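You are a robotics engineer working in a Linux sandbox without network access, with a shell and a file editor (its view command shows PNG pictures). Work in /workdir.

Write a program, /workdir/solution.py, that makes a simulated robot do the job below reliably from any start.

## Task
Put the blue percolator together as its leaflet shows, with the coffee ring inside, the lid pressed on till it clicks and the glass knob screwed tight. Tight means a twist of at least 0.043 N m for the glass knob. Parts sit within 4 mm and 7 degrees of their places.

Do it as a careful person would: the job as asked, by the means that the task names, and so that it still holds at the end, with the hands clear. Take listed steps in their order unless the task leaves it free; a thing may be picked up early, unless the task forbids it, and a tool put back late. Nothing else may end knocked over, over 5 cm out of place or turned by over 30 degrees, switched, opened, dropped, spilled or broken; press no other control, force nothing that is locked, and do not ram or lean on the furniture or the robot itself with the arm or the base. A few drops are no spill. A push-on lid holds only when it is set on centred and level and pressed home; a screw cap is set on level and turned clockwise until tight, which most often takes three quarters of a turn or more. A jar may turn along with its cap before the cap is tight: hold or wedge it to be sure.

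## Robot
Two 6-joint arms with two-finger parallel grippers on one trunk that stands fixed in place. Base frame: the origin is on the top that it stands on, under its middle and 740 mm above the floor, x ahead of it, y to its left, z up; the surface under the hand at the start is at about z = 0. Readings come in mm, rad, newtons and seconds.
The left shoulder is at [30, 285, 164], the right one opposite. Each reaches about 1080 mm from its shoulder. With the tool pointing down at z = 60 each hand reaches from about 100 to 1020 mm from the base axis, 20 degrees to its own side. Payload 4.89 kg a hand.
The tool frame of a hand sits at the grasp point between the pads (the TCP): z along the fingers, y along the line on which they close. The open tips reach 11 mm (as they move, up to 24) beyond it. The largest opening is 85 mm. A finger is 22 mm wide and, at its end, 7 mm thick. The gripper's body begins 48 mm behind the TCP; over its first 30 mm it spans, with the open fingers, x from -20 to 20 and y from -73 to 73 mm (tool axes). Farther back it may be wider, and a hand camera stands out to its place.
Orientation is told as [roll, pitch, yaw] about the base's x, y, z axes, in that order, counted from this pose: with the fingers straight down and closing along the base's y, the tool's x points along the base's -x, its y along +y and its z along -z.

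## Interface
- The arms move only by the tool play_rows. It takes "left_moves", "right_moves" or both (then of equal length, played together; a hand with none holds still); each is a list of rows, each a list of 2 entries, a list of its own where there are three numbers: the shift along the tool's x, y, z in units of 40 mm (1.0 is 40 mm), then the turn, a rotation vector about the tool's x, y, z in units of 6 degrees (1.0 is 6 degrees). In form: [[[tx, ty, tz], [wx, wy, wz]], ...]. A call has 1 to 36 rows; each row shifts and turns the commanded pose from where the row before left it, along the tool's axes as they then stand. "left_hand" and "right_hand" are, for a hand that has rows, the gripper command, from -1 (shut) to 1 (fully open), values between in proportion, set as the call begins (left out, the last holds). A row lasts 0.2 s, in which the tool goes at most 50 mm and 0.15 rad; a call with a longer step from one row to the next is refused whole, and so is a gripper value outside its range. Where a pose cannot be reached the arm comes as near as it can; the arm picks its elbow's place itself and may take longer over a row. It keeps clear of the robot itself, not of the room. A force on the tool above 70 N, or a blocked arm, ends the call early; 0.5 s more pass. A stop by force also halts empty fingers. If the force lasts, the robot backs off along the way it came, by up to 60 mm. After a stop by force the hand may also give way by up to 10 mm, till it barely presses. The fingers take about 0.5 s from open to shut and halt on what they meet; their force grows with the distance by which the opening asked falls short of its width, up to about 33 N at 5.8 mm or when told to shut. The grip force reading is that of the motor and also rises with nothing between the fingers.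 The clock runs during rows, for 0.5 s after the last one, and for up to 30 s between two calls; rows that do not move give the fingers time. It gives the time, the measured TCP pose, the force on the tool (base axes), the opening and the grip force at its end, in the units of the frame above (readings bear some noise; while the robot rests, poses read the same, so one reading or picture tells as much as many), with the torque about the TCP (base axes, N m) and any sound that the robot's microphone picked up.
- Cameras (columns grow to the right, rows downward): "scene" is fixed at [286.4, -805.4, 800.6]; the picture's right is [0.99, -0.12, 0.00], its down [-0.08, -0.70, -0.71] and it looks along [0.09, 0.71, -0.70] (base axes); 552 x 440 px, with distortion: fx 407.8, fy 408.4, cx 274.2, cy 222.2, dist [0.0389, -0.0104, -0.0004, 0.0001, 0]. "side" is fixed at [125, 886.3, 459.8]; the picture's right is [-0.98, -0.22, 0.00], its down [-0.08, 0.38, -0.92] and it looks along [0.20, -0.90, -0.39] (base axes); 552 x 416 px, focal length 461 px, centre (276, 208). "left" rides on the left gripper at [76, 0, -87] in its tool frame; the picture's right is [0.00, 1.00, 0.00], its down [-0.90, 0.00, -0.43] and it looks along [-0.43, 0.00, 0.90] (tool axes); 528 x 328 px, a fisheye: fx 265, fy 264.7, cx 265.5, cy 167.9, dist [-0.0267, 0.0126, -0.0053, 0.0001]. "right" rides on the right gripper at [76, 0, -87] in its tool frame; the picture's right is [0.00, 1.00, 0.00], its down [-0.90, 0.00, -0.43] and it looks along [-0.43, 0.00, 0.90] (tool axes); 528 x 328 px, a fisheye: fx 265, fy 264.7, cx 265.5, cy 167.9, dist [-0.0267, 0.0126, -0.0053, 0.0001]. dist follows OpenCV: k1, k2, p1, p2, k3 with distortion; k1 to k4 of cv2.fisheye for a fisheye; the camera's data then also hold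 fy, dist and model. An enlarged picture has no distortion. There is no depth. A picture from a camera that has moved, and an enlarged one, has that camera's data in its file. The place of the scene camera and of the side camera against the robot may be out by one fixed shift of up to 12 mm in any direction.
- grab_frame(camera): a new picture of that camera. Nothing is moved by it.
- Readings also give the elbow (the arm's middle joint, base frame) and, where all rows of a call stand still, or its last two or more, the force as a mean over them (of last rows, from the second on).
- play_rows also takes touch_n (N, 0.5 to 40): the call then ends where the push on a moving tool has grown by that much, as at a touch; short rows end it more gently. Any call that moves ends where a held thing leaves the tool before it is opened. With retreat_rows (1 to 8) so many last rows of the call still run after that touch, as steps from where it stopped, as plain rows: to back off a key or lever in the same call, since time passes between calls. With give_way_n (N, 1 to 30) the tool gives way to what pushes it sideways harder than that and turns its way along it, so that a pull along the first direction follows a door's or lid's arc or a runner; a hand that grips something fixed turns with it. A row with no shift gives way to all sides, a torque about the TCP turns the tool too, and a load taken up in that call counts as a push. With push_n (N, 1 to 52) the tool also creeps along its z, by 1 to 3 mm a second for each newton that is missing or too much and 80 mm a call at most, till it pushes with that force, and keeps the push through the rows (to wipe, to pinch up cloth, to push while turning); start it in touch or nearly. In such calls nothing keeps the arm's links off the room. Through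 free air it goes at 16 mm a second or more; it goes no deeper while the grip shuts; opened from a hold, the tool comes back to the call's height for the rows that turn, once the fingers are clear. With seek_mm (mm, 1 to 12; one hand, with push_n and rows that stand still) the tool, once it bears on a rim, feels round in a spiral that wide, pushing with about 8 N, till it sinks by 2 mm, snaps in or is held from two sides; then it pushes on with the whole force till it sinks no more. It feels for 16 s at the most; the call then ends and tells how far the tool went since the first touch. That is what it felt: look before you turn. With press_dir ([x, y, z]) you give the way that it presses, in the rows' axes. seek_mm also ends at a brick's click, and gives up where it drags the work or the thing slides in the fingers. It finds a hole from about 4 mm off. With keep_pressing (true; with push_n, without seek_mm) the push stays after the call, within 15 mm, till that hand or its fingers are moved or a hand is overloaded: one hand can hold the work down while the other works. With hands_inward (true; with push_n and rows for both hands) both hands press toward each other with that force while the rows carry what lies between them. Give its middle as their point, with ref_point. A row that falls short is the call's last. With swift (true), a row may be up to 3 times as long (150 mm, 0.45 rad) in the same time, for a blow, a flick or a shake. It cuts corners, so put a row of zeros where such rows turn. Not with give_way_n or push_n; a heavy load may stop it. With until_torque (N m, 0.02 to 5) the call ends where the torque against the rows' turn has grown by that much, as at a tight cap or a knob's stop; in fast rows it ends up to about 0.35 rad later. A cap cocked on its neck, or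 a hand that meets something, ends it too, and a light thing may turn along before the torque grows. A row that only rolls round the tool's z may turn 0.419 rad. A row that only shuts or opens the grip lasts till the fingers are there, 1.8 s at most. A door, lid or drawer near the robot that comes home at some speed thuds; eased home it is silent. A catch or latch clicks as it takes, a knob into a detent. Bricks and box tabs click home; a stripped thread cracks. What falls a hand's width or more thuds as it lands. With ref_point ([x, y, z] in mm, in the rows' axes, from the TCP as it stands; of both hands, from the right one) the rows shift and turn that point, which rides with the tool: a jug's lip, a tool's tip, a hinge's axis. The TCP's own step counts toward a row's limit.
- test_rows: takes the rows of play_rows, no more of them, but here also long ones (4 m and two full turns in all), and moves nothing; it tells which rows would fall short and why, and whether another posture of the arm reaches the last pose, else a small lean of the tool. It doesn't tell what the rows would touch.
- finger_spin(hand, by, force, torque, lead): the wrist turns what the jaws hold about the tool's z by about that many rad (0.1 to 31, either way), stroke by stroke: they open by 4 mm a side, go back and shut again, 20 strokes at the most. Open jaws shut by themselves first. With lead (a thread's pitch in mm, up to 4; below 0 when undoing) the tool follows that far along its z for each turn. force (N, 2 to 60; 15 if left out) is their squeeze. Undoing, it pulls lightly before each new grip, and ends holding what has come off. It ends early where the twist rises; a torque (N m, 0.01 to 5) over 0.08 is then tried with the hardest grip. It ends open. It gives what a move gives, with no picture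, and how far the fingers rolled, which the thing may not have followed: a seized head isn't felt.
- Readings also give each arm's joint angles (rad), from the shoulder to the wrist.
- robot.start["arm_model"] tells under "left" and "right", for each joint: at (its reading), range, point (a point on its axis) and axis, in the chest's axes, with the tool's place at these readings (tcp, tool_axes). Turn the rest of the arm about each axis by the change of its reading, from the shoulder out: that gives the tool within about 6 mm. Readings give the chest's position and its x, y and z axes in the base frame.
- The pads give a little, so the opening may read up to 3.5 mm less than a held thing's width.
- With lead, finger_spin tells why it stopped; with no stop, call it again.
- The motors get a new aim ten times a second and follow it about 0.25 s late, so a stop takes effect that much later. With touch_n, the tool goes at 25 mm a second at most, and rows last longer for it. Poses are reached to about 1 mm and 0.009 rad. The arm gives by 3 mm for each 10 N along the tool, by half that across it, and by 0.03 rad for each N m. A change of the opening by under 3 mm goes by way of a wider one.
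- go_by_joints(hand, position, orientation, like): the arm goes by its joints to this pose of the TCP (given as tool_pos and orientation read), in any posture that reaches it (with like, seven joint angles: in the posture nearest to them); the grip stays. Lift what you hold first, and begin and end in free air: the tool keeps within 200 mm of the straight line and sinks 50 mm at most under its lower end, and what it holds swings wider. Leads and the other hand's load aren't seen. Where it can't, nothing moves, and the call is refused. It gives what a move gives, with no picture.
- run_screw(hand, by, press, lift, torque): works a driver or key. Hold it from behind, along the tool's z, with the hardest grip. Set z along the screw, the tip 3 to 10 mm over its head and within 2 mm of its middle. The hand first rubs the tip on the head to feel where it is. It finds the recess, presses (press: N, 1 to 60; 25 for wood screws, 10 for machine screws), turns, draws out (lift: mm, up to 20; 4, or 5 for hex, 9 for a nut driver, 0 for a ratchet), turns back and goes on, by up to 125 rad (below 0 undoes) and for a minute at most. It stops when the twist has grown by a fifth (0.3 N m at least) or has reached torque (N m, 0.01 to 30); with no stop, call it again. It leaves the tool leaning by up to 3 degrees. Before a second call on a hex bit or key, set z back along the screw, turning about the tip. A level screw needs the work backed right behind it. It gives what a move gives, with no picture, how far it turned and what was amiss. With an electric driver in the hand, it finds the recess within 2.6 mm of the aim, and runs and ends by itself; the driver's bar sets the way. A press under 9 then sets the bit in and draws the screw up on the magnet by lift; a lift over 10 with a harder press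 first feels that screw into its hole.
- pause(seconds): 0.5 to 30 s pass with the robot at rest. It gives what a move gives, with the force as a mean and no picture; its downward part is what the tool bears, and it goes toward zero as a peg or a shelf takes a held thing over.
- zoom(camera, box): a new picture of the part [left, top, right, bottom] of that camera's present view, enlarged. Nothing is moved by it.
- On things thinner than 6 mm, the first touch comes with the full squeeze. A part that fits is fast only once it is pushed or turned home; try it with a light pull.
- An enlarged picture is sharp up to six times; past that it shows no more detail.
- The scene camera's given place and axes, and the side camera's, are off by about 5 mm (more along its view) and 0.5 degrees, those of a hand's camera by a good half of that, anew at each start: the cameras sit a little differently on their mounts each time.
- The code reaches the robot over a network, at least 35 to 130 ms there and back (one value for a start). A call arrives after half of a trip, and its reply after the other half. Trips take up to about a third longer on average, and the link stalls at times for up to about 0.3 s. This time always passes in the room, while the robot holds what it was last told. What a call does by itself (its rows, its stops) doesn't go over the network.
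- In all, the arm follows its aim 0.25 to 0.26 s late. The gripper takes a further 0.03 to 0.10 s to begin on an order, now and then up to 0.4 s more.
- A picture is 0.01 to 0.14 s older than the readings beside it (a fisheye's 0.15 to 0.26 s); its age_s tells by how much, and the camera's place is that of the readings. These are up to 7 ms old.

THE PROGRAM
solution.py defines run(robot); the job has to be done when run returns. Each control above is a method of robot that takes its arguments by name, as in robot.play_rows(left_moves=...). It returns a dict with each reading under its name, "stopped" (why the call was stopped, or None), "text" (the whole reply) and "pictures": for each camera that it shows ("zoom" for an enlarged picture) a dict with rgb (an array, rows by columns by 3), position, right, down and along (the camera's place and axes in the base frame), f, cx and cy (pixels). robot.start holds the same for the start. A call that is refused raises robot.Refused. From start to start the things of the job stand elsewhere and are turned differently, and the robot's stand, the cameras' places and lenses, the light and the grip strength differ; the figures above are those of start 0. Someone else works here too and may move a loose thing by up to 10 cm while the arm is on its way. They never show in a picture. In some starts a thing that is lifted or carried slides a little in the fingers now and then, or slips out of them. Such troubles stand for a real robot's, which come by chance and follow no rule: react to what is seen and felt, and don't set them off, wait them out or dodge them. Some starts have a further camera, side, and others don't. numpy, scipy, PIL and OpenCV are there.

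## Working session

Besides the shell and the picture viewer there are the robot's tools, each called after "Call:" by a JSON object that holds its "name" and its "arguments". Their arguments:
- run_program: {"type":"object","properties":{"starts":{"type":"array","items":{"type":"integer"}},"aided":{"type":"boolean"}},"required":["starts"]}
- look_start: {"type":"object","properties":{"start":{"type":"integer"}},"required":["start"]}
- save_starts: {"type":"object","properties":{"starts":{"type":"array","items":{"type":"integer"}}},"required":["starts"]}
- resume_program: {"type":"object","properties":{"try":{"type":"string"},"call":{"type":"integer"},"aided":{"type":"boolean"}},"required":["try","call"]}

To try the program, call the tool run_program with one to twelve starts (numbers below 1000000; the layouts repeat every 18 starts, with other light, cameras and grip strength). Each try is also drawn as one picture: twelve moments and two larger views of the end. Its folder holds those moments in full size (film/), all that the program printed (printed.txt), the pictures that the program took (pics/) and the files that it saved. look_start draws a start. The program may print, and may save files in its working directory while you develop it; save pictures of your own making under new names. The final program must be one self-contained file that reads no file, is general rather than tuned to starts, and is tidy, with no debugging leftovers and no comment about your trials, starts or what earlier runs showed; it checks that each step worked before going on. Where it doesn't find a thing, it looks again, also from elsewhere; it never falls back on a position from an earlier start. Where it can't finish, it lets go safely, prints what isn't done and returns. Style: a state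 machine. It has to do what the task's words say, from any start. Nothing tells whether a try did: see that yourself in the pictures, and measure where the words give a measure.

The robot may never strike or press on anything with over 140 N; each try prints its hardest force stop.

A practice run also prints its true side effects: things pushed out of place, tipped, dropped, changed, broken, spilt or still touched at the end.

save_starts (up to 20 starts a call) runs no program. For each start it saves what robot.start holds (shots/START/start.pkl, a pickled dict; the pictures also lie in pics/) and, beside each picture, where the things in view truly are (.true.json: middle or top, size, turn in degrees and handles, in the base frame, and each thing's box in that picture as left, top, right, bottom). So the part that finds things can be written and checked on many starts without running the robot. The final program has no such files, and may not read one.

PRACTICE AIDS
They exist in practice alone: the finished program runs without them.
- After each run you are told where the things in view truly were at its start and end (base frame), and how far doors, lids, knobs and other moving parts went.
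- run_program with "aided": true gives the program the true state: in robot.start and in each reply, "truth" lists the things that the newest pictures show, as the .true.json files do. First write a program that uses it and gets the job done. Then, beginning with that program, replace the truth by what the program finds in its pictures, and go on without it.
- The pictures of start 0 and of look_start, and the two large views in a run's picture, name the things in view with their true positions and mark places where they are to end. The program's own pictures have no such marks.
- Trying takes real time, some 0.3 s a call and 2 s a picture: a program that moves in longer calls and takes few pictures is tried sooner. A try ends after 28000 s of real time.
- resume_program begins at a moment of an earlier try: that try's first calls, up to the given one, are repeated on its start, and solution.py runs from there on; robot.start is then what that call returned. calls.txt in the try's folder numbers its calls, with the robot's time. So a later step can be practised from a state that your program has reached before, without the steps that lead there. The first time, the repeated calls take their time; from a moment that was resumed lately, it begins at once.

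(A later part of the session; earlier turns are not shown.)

```bash
cd /workdir && ls -la . src dev && wc -l src/*.py && cat dev/build.sh && cat dev/sub.py && cat dev/hooks.py
```

```text
.:
total 112
drwxr-xr-x  9 agent agent  4096 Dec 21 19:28 .
drwxr-xr-x 22 root  root   4096 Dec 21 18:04 ..
drwxr-xr-x  2 agent agent  4096 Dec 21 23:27 dev
drwxr-xr-x  2 agent agent  4096 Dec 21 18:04 pics
drwxr-xr-x 69 agent agent  4096 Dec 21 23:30 runs
drwxr-xr-x 20 agent agent  4096 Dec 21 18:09 shots
-rw-r--r--  1 agent agent 70361 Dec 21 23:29 solution.py
drwxr-xr-x  2 agent agent  4096 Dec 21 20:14 src
drwxr-xr-x  3 agent agent  4096 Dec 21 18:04 start0
drwxr-xr-x  3 agent agent  4096 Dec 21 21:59 tmp

dev:
total 144
drwxr-xr-x 2 agent agent 4096 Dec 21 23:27 .
drwxr-xr-x 9 agent agent 4096 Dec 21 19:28 ..
-rw-r--r-- 1 agent agent 1874 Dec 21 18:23 arm.py
-rw-r--r-- 1 agent agent 3272 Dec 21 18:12 base.py
-rwxr-xr-x 1 agent agent  744 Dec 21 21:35 build.sh
-rw-r--r-- 1 agent agent 1027 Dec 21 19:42 collect.py
-rw-r--r-- 1 agent agent 1005 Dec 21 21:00 e1.py
-rw-r--r-- 1 agent agent 2036 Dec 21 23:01 e_lid.py
-rw-r--r-- 1 agent agent  588 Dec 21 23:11 e_lid2.py
-rw-r--r-- 1 agent agent  662 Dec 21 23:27 e_short.py
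-rw-r--r-- 1 agent agent  461 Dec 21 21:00 exp_base.py
-rw-r--r-- 1 agent agent 1688 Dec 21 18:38 h1.py
-rw-r--r-- 1 agent agent 6321 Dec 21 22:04 hooks.py
-rw-r--r-- 1 agent agent 3916 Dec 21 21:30 lib.py
-rw-r--r-- 1 agent agent  626 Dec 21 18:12 mont.py
-rw-r--r-- 1 agent agent 3445 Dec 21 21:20 opt.py
-rw-r--r-- 1 agent agent  438 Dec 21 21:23 opt2.py
-rw-r--r-- 1 agent agent  431 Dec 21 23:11 sub.py
-rw-r--r-- 1 agent agent 1177 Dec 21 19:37 t1.py
-rw-r--r-- 1 agent agent  939 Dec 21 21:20 t10.py
-rw-r--r-- 1 agent agent 1086 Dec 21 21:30 t11.py
-rw-r--r-- 1 agent agent  821 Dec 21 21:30 t12.py
-rw-r--r-- 1 agent agent  359 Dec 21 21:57 t13.py
-rw-r--r-- 1 agent agent  886 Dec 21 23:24 t14.py
-rw-r--r-- 1 agent agent  654 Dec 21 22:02 t15.py
-rw-r--r-- 1 agent agent  545 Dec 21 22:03 t16.py
-rw-r--r-- 1 agent agent 1940 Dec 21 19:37 t2.py
-rw-r--r-- 1 agent agent 3108 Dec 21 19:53 t3.py
-rw-r--r-- 1 agent agent 1212 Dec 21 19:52 t4.py
-rw-r--r-- 1 agent agent 1168 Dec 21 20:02 t5.py
-rw-r--r-- 1 agent agent  401 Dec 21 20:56 t6.py
-rw-r--r-- 1 agent agent  419 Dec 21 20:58 t7.py
-rw-r--r-- 1 agent agent 1549 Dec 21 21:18 t8.py
-rw-r--r-- 1 agent agent 1296 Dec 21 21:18 t9.py
-rw-r--r-- 1 agent agent  562 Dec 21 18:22 util.py

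src:
total 88
drwxr-xr-x 2 agent agent  4096 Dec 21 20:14 .
drwxr-xr-x 9 agent agent  4096 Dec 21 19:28 ..
-rw-r--r-- 1 agent agent   604 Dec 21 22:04 00_head.py
-rw-r--r-- 1 agent agent  3395 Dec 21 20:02 10_geom.py
-rw-r--r-- 1 agent agent  6838 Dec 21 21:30 15_parts.py
-rw-r--r-- 1 agent agent  5502 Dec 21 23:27 20_view.py
-rw-r--r-- 1 agent agent  5632 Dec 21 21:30 25_sight.py
-rw-r--r-- 1 agent agent  9075 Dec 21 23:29 30_arm.py
-rw-r--r-- 1 agent agent  7175 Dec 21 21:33 40_cell.py
-rw-r--r-- 1 agent agent 25583 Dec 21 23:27 60_job.py
   17 src/00_head.py
  102 src/10_geom.py
  119 src/15_parts.py
  107 src/20_view.py
  104 src/25_sight.py
  191 src/30_arm.py
  128 src/40_cell.py
  536 src/60_job.py
 1304 total
#!/bin/bash
# build.sh final | dev [experiment.py] | resume TRY CALL [experiment.py]
cd /workdir
python3 - "$@" <<'P'
import sys,glob,re,pickle,base64
s='\n\n'.join(open(f).read().rstrip('\n')+'\n' for f in sorted(glob.glob('src/*.py')))
a=sys.argv[1:]
if a[0]!='final':
    states=re.findall(r'    def (\w+)\(self\):\n',s[s.index('    # States.'):]); res=None
    if a[0]=='resume':
        snaps=pickle.load(open(f'runs/{a[1]}/snap.pkl','rb')); c=int(a[2]); print('state',snaps[c][0])
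        res=base64.b64encode(pickle.dumps((c,*snaps[c])))
    s+=f"\nRESUME={res!r}\nSTATES={states}\n"+open('dev/hooks.py').read()
    if a[-1].endswith('.py'): s+='\n'+open(a[-1]).read()
open('solution.py','w').write(s); compile(s,'solution.py','exec')
P
def sub(f,old,new,n=1):
    f={'J':'src/60_job.py','A':'src/30_arm.py','C':'src/40_cell.py','V':'src/20_view.py','S':'src/25_sight.py','P':'src/15_parts.py','G':'src/10_geom.py','H':'dev/hooks.py'}.get(f,f)
    s=open(f).read()
    if isinstance(old,tuple): i=s.index(old[0]); old=s[i:s.index(old[1],i)]
    assert s.count(old)>=1,(f,old); assert n!=1 or s.count(old)==1,(f,old,s.count(old)); open(f,'w').write(s.replace(old,new))

# ---- development hooks (never part of the final program)
import pickle, time, traceback, builtins, base64
_NAMES={'pot':'enamel percolator pot','pump stem':'pump stem','spring':'basket spring','basket':'coffee basket','coffee ring':'coffee filter ring','spreader plate':'spreader plate','lid':'percolator lid','glass knob':'glass knob'}
_T={}; _REC=[]; _SNAP={}; _S=dict(state='',calls=0,pics=0); _LOG=[]
def log(*a): _LOG.append(' '.join(str(x) for x in a))
def print(*a): log('!!',*a); builtins.print(f"#{_S['calls']}",*a)
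def _true(name):
    t=_T.get(_NAMES[name])
    if t is None: return None
    c=np.array(t['centre'],float)
    if name=='pot': y=np.radians(t['yaw']); c[:2]-=13.5*np.array([np.cos(y),np.sin(y)])
    c[2]=t['foot_top_z'][0]; return c
_call=Link.call
def _hook_call(self,name,**a):
    r=_call(self,name,**a); _S['calls']+=1
    if r.get('pictures'):
        for p in r['pictures'].values(): _S['pics']+=1; p['call']=_S['calls']
        if 'truth' in r:
            _S['fresh']={t['name'] for t in r['truth']}
            for t in r['truth']: _T[t['name']]=t
    if name=='test_rows':
        if 'fall short' in r['text']: log('   test_rows:',r['text'][:120].replace('\n',' '))
    elif name!='play_rows' and r.get('heard'): log('   heard',name,r['heard'])
    elif name=='play_rows' and (r['stopped'] or r.get('heard') or 'touch_n' in a or 'push_n' in a):
        s='left' if 'left_moves' in a else 'right'
        log(f"   #{_S['calls']} p={np.round(r[s+'_tool_pos'],1).tolist()} F={r[s+'_ft_force']} Tz={r[s+'_torque'][2]} w={r[s+'_gripper_width']} {str(r['stopped']).replace('stopped in row','row').replace('the force on the tool changed by as much','TOUCH')[:50]} {r.get('heard','')}")
    return r
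Link.call=_hook_call
def _hook_match(self,view,part,place,freedom,least=CLEAR_FIT):
    if view is None: log('   no view'); return None
    others=self.in_the_way(part)
    pose,q=view.fit(part.body,place,freedom,others)
    t=_true(part.name) if _NAMES[part.name] in _S.get('fresh',()) else None
    hand=self.held is not None and part is self.part
    tt=_T.get(_NAMES[part.name],{}).get('tilt')
    log(f"   #{_S['calls']} fit {part.name}{' in hand' if hand else ''} q={q:.2f}{'' if q>=least*(1 if self.arm.calibrated else .65) else ' NO'} moved={np.round(pose[:3,3]-place[:3,3],1).tolist()} tilt={np.degrees(tilt_of(pose)):.1f}"+('' if t is None else f" err={np.round(pose[:3,3]-t,1).tolist()} true tilt {tt}"))
    _REC.append(dict(call=view.lens['call'],state=_S['state'],part=part.name,hand=hand,cam=view.pose,tool=view.tool,opening=view.opening,place=place,freedom=freedom,pose=pose,q=q,least=least,truth=t,tilt=tt,side=self.arm.side,
        thing=_T.get(_NAMES[part.name]),others=[([p.name for p in LEAFLET_ORDER if p.body is b][0],w) for b,w in others]))
    return pose if q>=least*(1 if self.arm.calibrated else .65) else None
Job.match=_hook_match
_cc=camera_correction
def camera_correction(*a):
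    c,m=_cc(*a); log('   correction',c[:3,3].round(2),np.degrees(turn_vector(c[:3,:3])).round(2),'misfit',round(m,3)); return c,m
def _snapshot(j):
    d={k:v for k,v in j.__dict__.items() if k not in ('link','cell','places','stack','spots','arm','setbacks','views')}
    arms=[{k:({kk:vv for kk,vv in v.items() if kk!='rgb'} if k=='lens' else v) for k,v in a.__dict__.items() if k!='link'} for a in j.cell.arms]
    return pickle.dumps(dict(d=d,arms=arms,places={p.name:w for p,w in j.places.items()},stack=len(j.stack),spots={p.name:w for p,w in j.spots.items()},
        arm=j.cell.arms.index(j.arm),setbacks=[(str(s),getattr(s,'then',None)) for s in j.setbacks],edge=j.cell.far_edge,clicked=j.link.clicked,
        reading={k:v for k,v in j.link.reading.items() if k not in ('pictures','truth')}))
def _restore(robot,blob):
    z=pickle.loads(blob); by={p.name:p for p in LEAFLET_ORDER}
    j=object.__new__(Job); j.__dict__.update(z['d']); j.link=Link(robot); j.link.clicked=z['clicked']
    j.link.reading={**z['reading'],**j.link.reading}
    arms=[]
    for d in z['arms']:
        a=object.__new__(Arm); a.__dict__.update(d); a.link=j.link; a.lens['rgb']=np.zeros((328,528,3),np.uint8); arms.append(a)
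    j.cell=Cell(arms); j.cell.far_edge=z['edge']; j.places=j.cell.places; j.places.update({by[n]:w for n,w in z['places'].items()})
    j.stack=LEAFLET_ORDER[:z['stack']]; j.spots={by[n]:w for n,w in z['spots'].items()}; j.arm=arms[z['arm']]; j.setbacks=[Setback(*s) for s in z['setbacks']]
    return j
def _wrap(name):
    f=getattr(Job,name)
    def g(self):
        if _S.get('jump'): return _S.pop('jump')
        _S['state']=name; t0=time.process_time()
        _SNAP[_S['calls']]=(name,_snapshot(self))
        log(f"#{_S['calls']} t={self.link.reading['t']:.0f} {name} {self.part.name}")
        if 'before' in globals():
            n=before(self,name)
            if n: return n
        n=f(self)
        if name=='survey':
            for p in LEAFLET_ORDER:
                if p in self.spots:
                    w=self.places.get(p); t=_true(p.name)
                    log('   ',p.name,None if w is None else w[:2,3].round(),[round(float(s),2) for s,_ in self.spots.get(p,[])[:3]],'' if t is None else f"true {t.round()} tilt {_T[_NAMES[p.name]]['tilt']}", (round(np.degrees(np.arctan2(w[1,0],w[0,0]))),_T.get(_NAMES['pot'],{}).get('yaw')) if p is POT and w is not None else '')
        if name=='choose' and n=='find': log(f"    {self.arm.side} lean {np.degrees(np.arcsin(self.pickup[2,0])):.0f} roll {self.arm.roll(self.pickup):.1f}")
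        if name=='screw': log('    turned',round(self.turned,2))
        if time.process_time()-t0>8: log('    cpu',round(time.process_time()-t0))
        return n
    setattr(Job,name,g)
for _n in STATES: _wrap(_n)
def run(robot):
    for t in robot.start.get('truth',[]): _T[t['name']]=t
    t0=time.time()
    try:
        if RESUME:
            _S['calls'],_S['jump'],blob=pickle.loads(base64.b64decode(RESUME)); _restore(robot,blob).run()
        else: Job(robot).run()
    except Exception: print(traceback.format_exc())
    builtins.print('sounds',' '.join(re.findall('snap|pop|thud|crack',' '.join(_LOG))),'calls',_S['calls'],'pics',_S['pics'],'real',round(time.time()-t0))
    pickle.dump(_REC,open('rec.pkl','wb')); pickle.dump(_SNAP,open('snap.pkl','wb')); open('log.txt','w').write('\n'.join(_LOG)+'\n')
```

```bash
cd /workdir && cat src/00_head.py src/10_geom.py src/15_parts.py src/20_view.py
```

```text
"""Puts the blue percolator together as its leaflet shows.

The hand cameras find the parts by their round edges. A state machine then takes each part in
turn, measures it in the fingers and the pot below it, lowers it by touch and checks its seat.
Lengths are in mm, angles in rad, poses 4 x 4 matrices in the base frame.
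"""
import re
from dataclasses import dataclass
from functools import cached_property, lru_cache
from itertools import takewhile

import cv2
import numpy as np
from scipy.optimize import least_squares
from scipy.spatial import cKDTree
from scipy.spatial.transform import Rotation

# ---------------------------------------------------------------- geometry

UP = np.array([0.0, 0.0, 1.0])
FINGERS_DOWN = np.diag([-1.0, 1.0, -1.0])


def frame(position, axes=np.eye(3)):
    """A pose as a 4 x 4 matrix."""
    pose = np.eye(4)
    pose[:3, :3], pose[:3, 3] = axes, position
    return pose


def turn(vector):
    return Rotation.from_rotvec(vector).as_matrix()


def turn_vector(axes):
    return Rotation.from_matrix(axes).as_rotvec()


def shifted(pose, shift):
    return frame(pose[:3, 3] + shift, pose[:3, :3])


def carried(pose, points):
    return np.asarray(points, float) @ pose[:3, :3].T + pose[:3, 3]


def unit(vectors):
    return vectors / (np.linalg.norm(vectors, axis=-1, keepdims=True) + 1e-9)


def wrap(angle):
    return (angle + np.pi) % (2 * np.pi) - np.pi


def hand_axes(yaw, lean=0.0):
    """Fingers down, turned by yaw, then leant about the line on which they close."""
    return turn(UP * yaw) @ FINGERS_DOWN @ turn([0.0, lean, 0.0])


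def yaw_of(pose):
    return np.arctan2(-pose[0, 1], pose[1, 1])


def tilt_of(pose):
    return np.arccos(np.clip(pose[2, 2], -1, 1))


def between(a, b, share):
    swing = turn_vector(a[:3, :3].T @ b[:3, :3])
    return frame(a[:3, 3] + share * (b[:3, 3] - a[:3, 3]), a[:3, :3] @ turn(share * swing))


def gap_to_rod(points, a, b):
    """Distance of points from the segment a-b."""
    along = b - a
    share = np.clip((points - a) @ along / (along @ along + 1e-9), 0, 1)
    return np.linalg.norm(points - a - share[..., None] * along, axis=-1)


def fingertip(opening):
    """How far the fingertips reach beyond the TCP."""
    return np.sqrt(57.0 ** 2 - (opening / 2 - 6.2) ** 2) - 33.0


def hand_blocks(opening):
    """The gripper as convex blocks of eight corners each, in the tool frame."""
    def block(half_x, outline, x=0.0):
        return [(x + side * half_x, y, z) for side in (-1, 1) for y, z in outline]

    def box(half_x, y0, y1, z0, z1, x=0.0):
        return block(half_x, [(y0, z0), (y1, z0), (y1, z1), (y0, z1)], x)

    pad, tip = opening / 2, fingertip(opening)
    knuckle = np.interp(opening, [0, 85], [64, 73]), np.interp(opening, [0, 85], [-62, -90])
    finger = np.array([
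        box(11, pad, pad + 7, tip - 38, tip),
        box(11, pad + 6, pad + 14, tip - 42, tip - 6),
        block(13.5, [(pad, tip - 39), (pad + 14, tip - 38), (pad + 32, tip - 46), (pad + 28, tip - 58)]),
        block(8, [(pad + 20, tip - 50), (pad + 32, tip - 48), knuckle, (knuckle[0] - 12, knuckle[1] - 8)]),
        block(19, [(pad, tip - 46), (pad + 14, tip - 48), (20, -80), (5, -80)])])
    body = np.array([
        block(13, [(-20, -48), (20, -48), (43, -80), (-43, -80)]),
        box(13, -62, 62, -102, -78),
        box(32, -38, 38, -150, -102),
        box(12, -14, 14, -125, -82, x=-43),
        box(18, -8, 8, -128, -100, x=50),
        box(17, -14, 14, -115, -80, x=80)])
    return np.concatenate([finger, finger * [1, -1, 1], body])


def beads(rods):
    """Rods (end, end, radius) as a chain of balls (x, y, z, radius)."""
    return np.concatenate([np.linspace([*a, radius], [*b, radius], int(np.linalg.norm(np.subtract(b, a)) / (0.6 * radius)) + 2)
                           for a, b, radius in rods])


def circle(radius, count=24):
    angle = np.linspace(0, 2 * np.pi, count, endpoint=False)
    return radius * np.stack([np.cos(angle), np.sin(angle), 0 * angle], -1)
# ------------------------------------------------------------------- parts

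class Body:
    """A round thing. Its outline (radius, height) runs outward along the bottom and back along the top."""

    def __init__(self, outline):
        self.outline = np.array(outline, float)
        self.steps = np.roll(self.outline, -1, 0) - self.outline
        self.normals = unit(self.steps[:, ::-1] * [1, -1])
        self.radius, self.height = self.outline.max(0)

    def hides(self, points, eye):
        """Which of the points lie behind the body, all in its own frame."""
        rays = unit(eye - points)[:, None]
        starts = points[:, None] + 0.4 * rays
        (radius, z), (wider, higher) = self.outline.T, self.steps.T
        climb = np.where(abs(rays[..., 2]) < 1e-4, 1e-4, rays[..., 2])
        way, more = (z - starts[..., 2]) / climb, higher / climb
        spot, drift = starts[..., :2] + way[..., None] * rays[..., :2], more[..., None] * rays[..., :2]
        a = (drift ** 2).sum(-1) - wider ** 2 + 1e-9
        b = (spot * drift).sum(-1) - radius * wider
        square = b ** 2 - a * ((spot ** 2).sum(-1) - radius ** 2)
        shares = (-b + np.multiply.outer([-1, 1], np.sqrt(np.maximum(square, 0)))) / a
        return ((square > 0) & (shares >= 0) & (shares <= 1) & (way + shares * more > 0)).any((0, 2))

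    def edges(self, eye):
        """Points and directions of the creases and the silhouette, as seen from eye in the body's frame."""
        reach, side = np.hypot(*eye[:2]) + 1e-6, np.arctan2(eye[1], eye[0])
        points, ways = [], []

        def add(radius, angle, z, way):
            points.append(np.stack(np.broadcast_arrays(radius * np.cos(angle), radius * np.sin(angle), z), -1))
            ways.append(np.stack(np.broadcast_arrays(*way, angle)[:3], -1))

        for (radius, z), step, before, after in zip(self.outline, self.steps, np.roll(self.normals, 1, 0), self.normals):
            angle = np.linspace(0, 2 * np.pi, int(14 * np.sqrt(radius)), endpoint=False)
            facing = [across * (reach * np.cos(angle - side) - radius) + up * (eye[2] - z) > 0 for across, up in (before, after)]
            angle = angle[facing[0] | facing[1] if before @ after < 0.78 else facing[0] != facing[1]]
            add(radius, angle, z, (-np.sin(angle), np.cos(angle), 0.0))
            length = np.linalg.norm(step)
            if length > 3 and after[0] > 0.05:
                grazing = (radius - after[1] * (eye[2] - z) / after[0]) / reach
                share = np.linspace(0, 1, int(2.5 * np.sqrt(length)) + 2)[1:-1]
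                for angle in side + np.arccos(np.clip(grazing, -1, 1)) * np.array([-1, 1] if abs(grazing) < 1 else []):
                    add(radius + share * step[0], np.full(len(share), angle), z + share * step[1],
                        (step[0] * np.cos(angle), step[0] * np.sin(angle), step[1]))
        points, ways = np.concatenate(points), unit(np.concatenate(ways))
        shown = ~self.hides(points, eye)
        return points[shown], ways[shown]

    @cached_property
    def skin(self):
        """Points all over the body."""
        spacing = 5.0
        rings = [corner + share * step for corner, step in zip(self.outline, self.steps)
                 for share in np.arange(0, 1, spacing / (np.linalg.norm(step) + 1e-6))]
        return np.array([(radius * np.cos(angle), radius * np.sin(angle), z) for radius, z in rings
                         for angle in np.linspace(0, 2 * np.pi, int(2 * np.pi * radius / spacing) + 3, endpoint=False)])


@dataclass(eq=False)
class Part:
    name: str
    body: Body
    marks: list           # circles (radius, height) that show from above, the outermost first
    tint: tuple           # its redness and yellowness against the table
    seat: float = 0.0     # height of its foot in the finished percolator
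    guide: "Part" = None  # what it is centred on
    width: float = 0.0    # the opening that holds it
    tips: float = 0.0     # height of the fingertips over its foot as they hold it
    slack: float = 24.0   # how much wider the fingers open to take it
    lean: float = 30.0    # degrees that the hand may lean
    drop: float = 0.0     # how far it slides down alone, where the hand can't follow

    def grasp(self, place, yaw, lean):
        """The tool's pose for holding the part where it stands."""
        axes = hand_axes(yaw, lean)
        pinch = place[:3, 3] + UP * (self.tips + 8 * np.cos(lean) + 11 * abs(np.sin(lean)))
        return frame(pinch - (fingertip(self.width) - 8) * axes[:, 2], axes)


POT = Part(
    "pot",
    Body([(0, 0), (61, 0), (52.2, 141), (51.7, 142.4), (52.7, 144), (50.7, 143.4), (50.5, 142), (59, 4), (0, 4)]),
    marks=[(52.6, 145)], tint=(-1.0, -1.15))
STEM = Part(
    "pump stem",
    Body([(0, 0), (40, 0), (40, 2.5), (22, 14), (4, 14), (4, 64.5), (9, 64.5), (9, 65), (4, 65), (4, 158), (2.5, 159), (0, 159)]),
    marks=[(40, 2), (9, 65)], tint=(-0.15, -0.28), seat=4, guide=POT, width=8, tips=124)
SPRING = Part(
    "spring",
    Body([(6, 0), (7.2, 0), (7.2, 15.5), (7, 15.5)]),
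    marks=[(7.5, 8)], tint=(-0.07, -0.17), seat=69, guide=STEM, width=15, tips=2.5, drop=25)
BASKET = Part(
    "basket",
    Body([(5.5, 0), (44, 0), (44, 45), (42.3, 45), (42.3, 3.5), (7.5, 3.5), (7.5, 44.3), (5.5, 44.3)]),
    marks=[(43.5, 45), (7, 45)], tint=(-0.22, -0.36), seat=85, guide=STEM, width=14.5, tips=25, slack=20, lean=20)
RING = Part(
    "coffee ring",
    Body([(14, 0), (25, 0), (29.5, 4), (30.8, 14), (30.5, 18), (29, 23), (25, 26), (14, 26), (10, 23.5), (8.5, 21), (8.5, 8), (11, 2)]),
    marks=[(31, 14), (11, 22)], tint=(0.07, 0.03), seat=88, guide=BASKET, width=61, tips=6, drop=38)
SPREADER = Part(
    "spreader plate",
    Body([(5.7, 0), (45, 0), (45, 2.7), (11, 2.7), (11, 18), (5.7, 18)]),
    marks=[(45, 2), (11, 18)], tint=(-0.28, -0.43), seat=130, guide=BASKET, width=21, tips=5, lean=40)
LID = Part(
    "lid",
    Body([(49.5, 0), (49.5, 10), (53.5, 10), (53.5, 11), (40, 17), (17.5, 25), (17.5, 35.5), (11.5, 35.5), (11.5, 22), (48, 8), (48, 0)]),
    marks=[(53.5, 10.5), (17.5, 36), (11.5, 36)], tint=(-0.74, -0.9), seat=137, guide=POT, width=34.5, tips=26)
KNOB = Part(
    "glass knob",
    Body([(0, 0), (12, 0), (12, 8), (16.5, 8), (16.5, 11), (14.8, 13.5), (17, 18.5), (17, 26.5), (14.8, 31.5), (10, 34), (0, 35)]),
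    marks=[(16.7, 22)], tint=(-0.32, -0.18), seat=172, guide=LID, width=33.5, tips=13, lean=40)

LEAFLET_ORDER = [POT, STEM, SPRING, BASKET, RING, SPREADER, LID, KNOB]

# The pot's handle lies along its x axis, its spout opposite. Rods are (end, end, radius).
HANDLE_AND_SPOUT = [((58, 0, 121), (101, 0, 121), 8), ((101, 0, 121), (101, 0, 37), 8), ((101, 0, 37), (62, 0, 37), 8),
                    ((-76, 0, 142), (-52, 14, 142), 4), ((-76, 0, 142), (-52, -14, 142), 4), ((-76, 0, 142), (-55, 0, 100), 5)]
# ---------------------------------------------------------------- pictures

def camera_pose(picture):
    axes = np.array([picture["right"], picture["down"], picture["along"]], float).T
    return frame(picture["position"], Rotation.from_matrix(axes).as_matrix())


def smooth(image, blur):
    return cv2.GaussianBlur(image, (0, 0), blur)


def edge_field(tones, blur):
    """For each pixel, how clear an edge it lies on (0 to 1) times the doubled direction across it."""
    tones = smooth(tones, blur)
    x, y = cv2.Scharr(tones, cv2.CV_32F, 1, 0) * blur / 32, cv2.Scharr(tones, cv2.CV_32F, 0, 1) * blur / 32
    power = (x * x + y * y).sum(-1)
    scale = 0.5 * power + smooth(power, 2 * blur) + 1e-3
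    return np.dstack([(x * x - y * y).sum(-1) / scale, 2 * (x * y).sum(-1) / scale]).astype(np.float32)


def sample(image, pixels):
    pixels = np.asarray(pixels, np.float32)
    flat = pixels.reshape(-1, pixels.shape[-2], 2)
    return cv2.remap(image, flat, None, cv2.INTER_LINEAR).reshape(*pixels.shape[:-1], *image.shape[2:])


class View:
    """A picture of a hand's camera, with the camera's place and what the hand itself covers."""

    def __init__(self, picture, correction=np.eye(4), tool=None, opening=85.0):
        self.lens, self.tool, self.opening = picture, tool, opening
        self.given = camera_pose(picture)
        self.pose = self.given @ correction
        self.size = np.array(picture["rgb"].shape[1::-1])
        self.fields = {}

    def project(self, points):
        x, y, z = np.moveaxis((np.asarray(points, float) - self.pose[:3, 3]) @ self.pose[:3, :3], -1, 0)
        lens = self.lens
        if lens.get("model") == "fisheye":
            side = np.hypot(x, y) + 1e-9
            angle = np.minimum(np.arctan2(side, z), 1.4)
            scale = angle * np.polyval([*lens["dist"][::-1], 1.0], angle ** 2) / side
        else:
            scale = 1 / np.maximum(z, 1.0)
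        return np.stack([lens["cx"] + lens["f"] * x * scale, lens["cy"] + lens.get("fy", lens["f"]) * y * scale], -1)

    @cached_property
    def tones(self):
        """Brightness, redness and yellowness, on a scale where shade changes the first alone."""
        red, green, blue = np.log(self.lens["rgb"].astype(np.float32) + 12).transpose(2, 0, 1)
        return np.dstack([(red + green + blue) / 3, 2 * (red - green), 1.5 * (green - blue)])

    @cached_property
    def clear(self):
        """1 where the picture shows something else than the hand."""
        mask = np.ones(self.size[::-1], np.float32)
        mask[:2] = mask[-2:] = mask[:, :2] = mask[:, -2:] = 0
        for block in carried(self.tool, hand_blocks(self.opening)[:11]):
            cv2.fillConvexPoly(mask, cv2.convexHull(np.clip(self.project(block), -9999, 9999).astype(np.int32)), 0)
        margin = 2 * int(self.lens["f"] / 130) + 1
        return cv2.erode(mask, np.ones((margin, margin), np.uint8))

    def field(self, blur):
        blur = 1.5 ** np.clip(np.round(np.log(blur) / np.log(1.5)), 0, 6)
        if blur not in self.fields:
            self.fields[blur] = edge_field(self.tones, blur) * self.clear[..., None]
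        return self.fields[blur]

    def eye(self, pose):
        return carried(np.linalg.inv(pose), self.pose[:3, 3])

    def edges(self, body, pose, others=()):
        """The body's edge points that this picture would show, with their doubled directions in it."""
        points, ways = body.edges(self.eye(pose))
        placed = carried(pose, points)
        pixels = self.project(placed)
        shown = sample(self.clear, pixels) > 0.5
        for other, where in others:
            shown &= ~other.hides(carried(np.linalg.inv(where), placed), self.eye(where))
        x, y = unit(self.project(carried(pose, points + 0.1 * ways)) - pixels).T
        return points[shown], np.stack([y * y - x * x, -2 * x * y], -1)[shown]

    def fit(self, body, pose, freedom, others=(), rivals=8, doubt=0.05):
        """Move the body within freedom (rows of a shift and a turn, in its own frame) till its edges lie on the picture's.

        The search goes from coarse to fine, keeps some rivals at each stage and doubts far moves.
        Returns the best pose and how well its edges agree, from 0 to about 1."""
        freedom = np.array(freedom, float)
        side = 4 if len(freedom) < 3 else 3 if len(freedom) < 4 else 2
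        lattice = np.stack(np.meshgrid(*[np.arange(-side, side + 1)] * len(freedom)), -1).reshape(-1, len(freedom))
        pixels_per_mm = self.lens["f"] / np.linalg.norm(self.eye(pose) - UP * body.height / 2)
        best, nodes, step = pose, lattice, 1 / side
        while True:
            points, across = self.edges(body, best, others)
            if len(points) < 20:
                return best, 0.0
            stride = step * np.linalg.norm(freedom[0, :3]) * pixels_per_mm
            moves = step * nodes @ freedom
            axes, places = pose[:3, :3] @ turn(moves[:, 3:]), carried(pose, moves[:, :3])
            pixels = self.project(points @ axes.transpose(0, 2, 1) + places[:, None])
            scores = (sample(self.field(max(0.6 * stride, 0.22 * pixels_per_mm)), pixels) * across).sum((1, 2)) / len(points)
            order = np.argsort(doubt * ((step * nodes) ** 2).sum(1) - scores)
            best = frame(places[order[0]], axes[order[0]])
            if stride <= 0.4:
                return best, scores[order[0]]
            nodes, step = np.unique(np.concatenate(2 * nodes[order[:rivals], None] + lattice), axis=0), step / 2
```

```bash
cd /workdir && cat src/25_sight.py src/30_arm.py
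```

```text
# ------------------------------------------------------------ finding parts

MAP_PITCH = 2.0
TABLE_MIDDLE, TABLE_REACH = np.array([250.0, 0.0]), np.array([400.0, 700.0])


def table_grid(middle, reach, pitch=MAP_PITCH):
    xs, ys = (at + np.arange(-half, half, pitch) for at, half in zip(middle, reach))
    return np.stack(np.meshgrid(xs, ys), -1).astype(np.float32)


def at_height(grid, z):
    return np.dstack([grid, np.full(grid.shape[:2], z)])


def table_tones(view):
    pixels = view.project(at_height(table_grid(TABLE_MIDDLE, (260, 480), 12), 0))
    shown = sample(view.clear, pixels) > 0.5
    return np.median(sample(view.tones, pixels)[shown] if shown.sum() > 50 else view.tones[view.clear > 0], axis=0)


def band(inner, outer):
    """Kernels over a ring on the map: its mean, and the two that weigh edges which run along it."""
    reach = int(outer / MAP_PITCH) + 2
    x, y = np.meshgrid(*[np.arange(-reach, reach + 1, dtype=np.float32) * MAP_PITCH] * 2)
    radius = np.hypot(x, y) + 1e-6
    weight = np.clip(np.minimum(radius - inner, outer - radius) / MAP_PITCH + 0.5, 0, 1)
    weight /= weight.sum()
    return weight, weight * (x * x - y * y) / radius ** 2, weight * 2 * x * y / radius ** 2


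def likeness(view, part, grid):
    """For each spot of the grid, how much the view looks like the part standing there on the bare table."""
    coarse = cv2.resize(grid, None, fx=0.25, fy=0.25, interpolation=cv2.INTER_AREA)
    roundness = 0.0
    for radius, z in part.marks[::-1]:
        pixels = cv2.resize(view.project(at_height(coarse, z)).astype(np.float32), grid.shape[1::-1])
        tones, clear = sample(view.tones, pixels), sample(view.clear, pixels)
        field = edge_field(tones, 0.8) * clear[..., None]
        kernels = band(radius - 1.2, radius + 1.2)[1:]
        roundness += sum(cv2.filter2D(field[..., k], -1, kernels[k]) for k in (0, 1)) / len(part.marks)
    tint = (tones - table_tones(view))[..., 1:]
    off_colour = np.linalg.norm(cv2.filter2D(tint, -1, band(-9, 0.85 * radius)[0]) - part.tint, axis=-1)
    coloured = np.exp(-0.5 * (off_colour / (0.08 + 0.25 * np.hypot(*part.tint))) ** 2)
    bare = np.exp(-0.5 * (smooth(tint, 1.0) ** 2).sum(-1) / 0.17 ** 2) * np.clip(1 - np.linalg.norm(field, axis=-1), 0, 1)
    alone = cv2.filter2D(bare * clear, -1, band(radius + 6, radius + 20)[0])
    return (np.maximum(roundness, 0) * (0.3 + 0.7 * coloured) * (0.15 + 0.85 * alone)).astype(np.float32)


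def likely_spots(views, part, middle=TABLE_MIDDLE, reach=TABLE_REACH, count=12):
    """The likeliest places of the part as (score, pose), best first, by the two views that agree best."""
    grid = table_grid(middle, reach)
    maps = np.array([smooth(cv2.dilate(likeness(view, part, grid), np.ones((5, 5), np.uint8)), 1.0) for view in views])
    scores, spots = np.sort(maps, 0)[-2:].mean(0), []
    while len(spots) < count and scores.max() > 0.08:
        spot = grid[np.unravel_index(scores.argmax(), scores.shape)]
        spots.append((scores.max(), frame([*spot, 0.0])))
        scores[np.linalg.norm(grid - spot, axis=-1) < part.body.radius + 10] = 0
    return spots


def with_handle(views, place):
    """The pot's pose, turned so that its handle and spout lie where the views show a narrow blue stripe."""
    stripe = np.array([(x, 0, 121) for x in range(64, 102, 4)] + [(-x, 0, 140) for x in range(58, 72, 4)])
    poses = [frame(place[:3, 3], turn(UP * yaw)) for yaw in np.radians(np.arange(0, 360, 3))]
    votes = np.zeros(len(poses))
    for view in views:
        blue = smooth((view.tones[..., 2] < table_tones(view)[2] - 0.45) * view.clear, 1.0)
        on, left, right = (sample(blue, view.project([carried(pose, stripe + [0, y, 0]) for pose in poses])) for y in (0, 17, -17))
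        votes += (on - np.maximum(left, right)).clip(0).mean(1)
    return poses[votes.argmax()]


def rim_rays(view, middle, radius):
    """Rays, in the camera's frame, to where a blue rim meets the table behind it."""
    radii = radius + np.arange(-4, 4, 0.1)
    outward = circle(1.0, 120)
    pixels = view.project(middle + outward[:, None] * radii[:, None])
    red, _, blue = view.lens["rgb"].astype(np.float32).transpose(2, 0, 1)
    warmth = sample(smooth(red - blue, 1.0), pixels)
    slope = warmth[:, 4:] - warmth[:, :-4]
    near_peak = abs(np.arange(slope.shape[1]) - slope.argmax(1)[:, None]) < 8
    weight = (np.maximum(slope - 0.5 * slope.max(1, keepdims=True), 0) + 1e-9) * near_peak
    points = middle + outward * (weight @ radii[2:-2] / weight.sum(1))[:, None]
    sharp = (slope.max(1) > 0.4 * np.median(slope.max(1))) & (sample(view.clear, pixels).min(1) > 0.5)
    return carried(np.linalg.inv(view.pose), points[sharp])


def camera_correction(views, middles, radius):
    """How the camera really sits on its mount, from views of one rim; also the rim's mean misfit."""
    rays = [rim_rays(view, middle, radius) for view, middle in zip(views, middles)]
    x, y, height = np.mean(middles, 0)

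    def misfit(guess):
        gaps = [guess[:3] / 30, guess[3:6] * 5, [guess[8] - radius]]
        for view, bundle in zip(views, rays):
            camera = view.given @ frame(guess[:3], turn(guess[3:6]))
            ways = bundle @ camera[:3, :3].T
            hits = camera[:2, 3] + ways[:, :2] * (height - camera[2, 3]) / ways[:, 2:]
            gaps.append(np.linalg.norm(hits - guess[6:8], axis=1) - guess[8])
        return np.concatenate(gaps)

    best = least_squares(misfit, [0] * 6 + [x, y, radius], loss="soft_l1", f_scale=0.15, x_scale=[1] * 3 + [0.005] * 3 + [1] * 3)
    return frame(best.x[:3], turn(best.x[3:6])), np.median(abs(best.fun))
# -------------------------------------------------------------------- arms

STILL = [[0.0, 0.0, 0.0], [0.0, 0.0, 0.0]]
ROW_MM, ROW_RAD, MOST_ROWS = 40.0, np.radians(6), 36


class Arm:
    """One arm: its readings, its kinematics, its moves and its camera."""

    def __init__(self, link, side):
        self.link, self.side = link, side
        self.sign = 1.0 if side == "left" else -1.0
        model = link.reading["arm_model"][side]
        point, across = np.array(model["point"]), np.array(model["axis"][1])
        self.base = point[0] * [1, 1, 0] + link.reading["chest position"]

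        def in_plane(vector):
            return np.linalg.norm(np.cross(vector, across))

        self.upper, self.fore = in_plane(point[3] - point[1]), in_plane(point[4] - point[3])
        self.offset = abs((point[5] - point[0]) @ across)
        self.wrist_link = abs((point[6] - point[5]) @ model["axis"][5])
        self.hand_length = abs((point[5] - model["tcp"]) @ model["axis"][6])
        self.aim = self.pose
        self.lens = link.reading["pictures"][side]
        self.mount = np.linalg.inv(self.pose) @ camera_pose(self.lens)
        self.correction, self.calibrated = np.eye(4), False

    def read(self, name):
        return self.link.reading[f"{self.side}_{name}"]

    @property
    def pose(self):
        return frame(self.read("tool_pos"), Rotation.from_euler("xyz", self.read("orientation")).as_matrix() @ FINGERS_DOWN)

    @property
    def opening(self):
        return float(self.read("gripper_width"))

    # Kinematics, for the posture with the elbow up.

    def wrist(self, pose):
        return pose[:3, 3] - self.hand_length * pose[:3, 2]

    def heading(self, pose):
        """The direction of the plane in which the arm folds."""
        x, y, _ = self.wrist(pose) - self.base
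        return np.arctan2(y, x) + self.sign * np.arcsin(min(1.0, self.offset / np.hypot(x, y)))

    def roll(self, pose):
        """About the angle of the last joint."""
        return wrap(yaw_of(pose) - self.heading(pose))

    def links(self, pose):
        """The arm as rods (end, end, radius) from the foot to the hand, or None if it can't take this pose."""
        wrist, heading = self.wrist(pose), self.heading(pose)
        if np.hypot(*(wrist - self.base)[:2]) < self.offset + 35:
            return None
        ahead = np.array([np.cos(heading), np.sin(heading), 0.0])
        inward = self.sign * np.cross(ahead, UP)
        bend = self.sign * np.cross(inward, pose[:3, 2])
        if np.linalg.norm(bend) < 0.4:
            return None
        bend = unit(bend)
        corner = wrist - self.wrist_link * bend
        out, height = (corner - self.base) @ ahead, corner[2] - self.base[2]
        span = np.hypot(out, height)
        if not 150 < span < self.upper + self.fore - 25:
            return None
        rise = np.arctan2(height, out) + np.arccos((span ** 2 + self.upper ** 2 - self.fore ** 2) / (2 * span * self.upper))
        elbow = self.base + self.upper * (np.cos(rise) * ahead + np.sin(rise) * UP)
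        side = self.offset * inward
        return [(self.base * [1, 1, 0], self.base + 10 * UP, 66.0),
                (self.base, self.base + 1.18 * side, 61.0),
                (self.base + side, elbow + side, 50.0),
                (elbow + 1.1 * side, elbow, 62.0),
                (elbow, corner - side, 42.0),
                (corner - 1.1 * side, corner, 42.0),
                (corner, wrist + 15 * bend, 42.0),
                (wrist - 15 * pose[:3, 2], wrist + 90 * pose[:3, 2], 42.0)]

    # Paths are lists of poses, one for each row.

    @staticmethod
    def line(start, goal, step=30.0):
        swing = np.linalg.norm(turn_vector(start[:3, :3].T @ goal[:3, :3]))
        count = int(max(1, np.ceil(np.linalg.norm(goal[:3, 3] - start[:3, 3]) / step), np.ceil(swing / 0.13)))
        return [between(start, goal, (k + 1) / count) for k in range(count)]

    def sweep(self, start, goal):
        """A path that swings the wrist round the arm's foot and keeps the last joint within its range."""
        def polar(pose):
            x, y, z = self.wrist(pose) - self.base
            return np.array([np.hypot(x, y), np.arctan2(y, x), z, self.heading(pose) + self.roll(pose)])

        ends = polar(start), polar(goal)
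        leans = [frame(np.zeros(3), turn(-UP * end[3]) @ pose[:3, :3]) for end, pose in zip(ends, (start, goal))]

        def at(share):
            radius, angle, z, yaw = ends[0] + share * (ends[1] - ends[0])
            axes = turn(UP * yaw) @ between(*leans, share)[:3, :3]
            wrist = self.base + [radius * np.cos(angle), radius * np.sin(angle), z]
            return frame(wrist + self.hand_length * axes[:, 2], axes)

        probes = [at(share) for share in np.linspace(0, 1, 9)]
        pace = max(max(np.linalg.norm(b[:3, 3] - a[:3, 3]) / 40, np.linalg.norm(turn_vector(a[:3, :3].T @ b[:3, :3])) / 0.14)
                   for a, b in zip(probes, probes[1:]))
        count = int(np.ceil(8 * pace)) + 1
        return [at((k + 1) / count) for k in range(count)]

    def rows(self, path):
        rows, last = [], self.aim
        for pose in path:
            step = np.linalg.inv(last) @ pose
            rows.append([(step[:3, 3] / ROW_MM).tolist(), (turn_vector(step[:3, :3]) / ROW_RAD).tolist()])
            last = pose
        return rows

    def reaches(self, path, then=()):
        """Whether the robot says that it can follow this path, and go on through the poses in then."""
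        path = path[::-1][::int(np.ceil(len(path) / 10))][::-1] + list(then)
        return "fall short" not in self.link.call("test_rows", **{f"{self.side}_moves": self.rows(path)})["text"]

    # Moves return why they were stopped, or None.

    def follow(self, path, opening=None, rest=0, **options):
        path = list(path) + [path[-1] if path else self.aim] * rest
        if opening is not None:
            options[f"{self.side}_hand"] = float(np.clip(opening / 42.5 - 1, -1, 1))
        for first in range(0, len(path), MOST_ROWS):
            piece = path[first:first + MOST_ROWS]
            reply = self.link.call("play_rows", **{f"{self.side}_moves": self.rows(piece)}, **options)
            self.aim, miss = piece[-1], self.pose[:3, 3] - piece[-1][:3, 3]
            if "push_n" in options:
                self.aim, miss = shifted(self.aim, UP * miss[2]), miss[:2]
            if reply["stopped"] or np.linalg.norm(miss) > (14 if "touch_n" in options else 5):
                self.aim = self.pose
            if reply["stopped"] or np.linalg.norm(miss) > 14:
                return reply["stopped"] or "the arm fell short"
        return None

    def move(self, goal, step=30.0, **options):
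        return self.follow(self.line(self.aim, goal, step), **options)

    def grip(self, opening):
        return self.follow([], opening, rest=4)

    def settle(self, goal, point=np.zeros(3), **options):
        """Go to a pose, and trim it until the readings agree at this point of the tool frame."""
        stopped, wanted = self.move(goal, 12.0, **options), goal @ frame(point)
        for _ in range(6):
            error = wanted[:3, 3] - carried(self.pose, point)
            swing = turn_vector(goal[:3, :3] @ self.pose[:3, :3].T)
            if stopped or (np.hypot(*error[:2]) < 0.6 and abs(error[2]) < 1.2 and np.linalg.norm(swing) < 0.007):
                return stopped
            swing *= np.linalg.norm(swing) > 0.004
            self.aim = frame(wanted[:3, 3] - 0.7 * error, turn(-0.7 * swing) @ goal[:3, :3]) @ frame(-point)
            stopped = self.move(goal, **options)
        return stopped or ("the arm fell short" if np.linalg.norm(goal[:3, 3] - self.pose[:3, 3]) > 2.5 else None)

    # Pictures.

    def picture(self):
        picture = self.link.call("grab_frame", camera=self.side)["pictures"][self.side]
        return View(picture, self.correction, self.pose, self.opening)

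    def close_up(self, points):
        """An enlarged picture of the part of the view that holds these points, or None if they are out of sight."""
        view = View(self.lens)
        view.pose = self.pose @ self.mount
        pixels = view.project(points)
        low, high = np.maximum(pixels.min(0) - 6, 0), np.minimum(pixels.max(0) + 6, view.size)
        if min(high - low) < 12:
            return None
        reply = self.link.call("zoom", camera=self.side, box=[int(v) for v in (*low, *high)])
        return View(reply["pictures"]["zoom"], self.correction, self.pose, self.opening)


class Link:
    """The robot, with its newest readings."""

    def __init__(self, robot):
        self.robot, self.reading = robot, dict(robot.start)
        self.clicked = False  # whether the lid was heard to click, and not to pop up since

    def call(self, name, **arguments):
        reply = getattr(self.robot, name)(**arguments)
        self.reading.update({key: value for key, value in reply.items() if key != "pictures"})
        for sound in re.findall("snap|click|pop", str(reply.get("heard"))):
            self.clicked = sound != "pop"
        return reply
```

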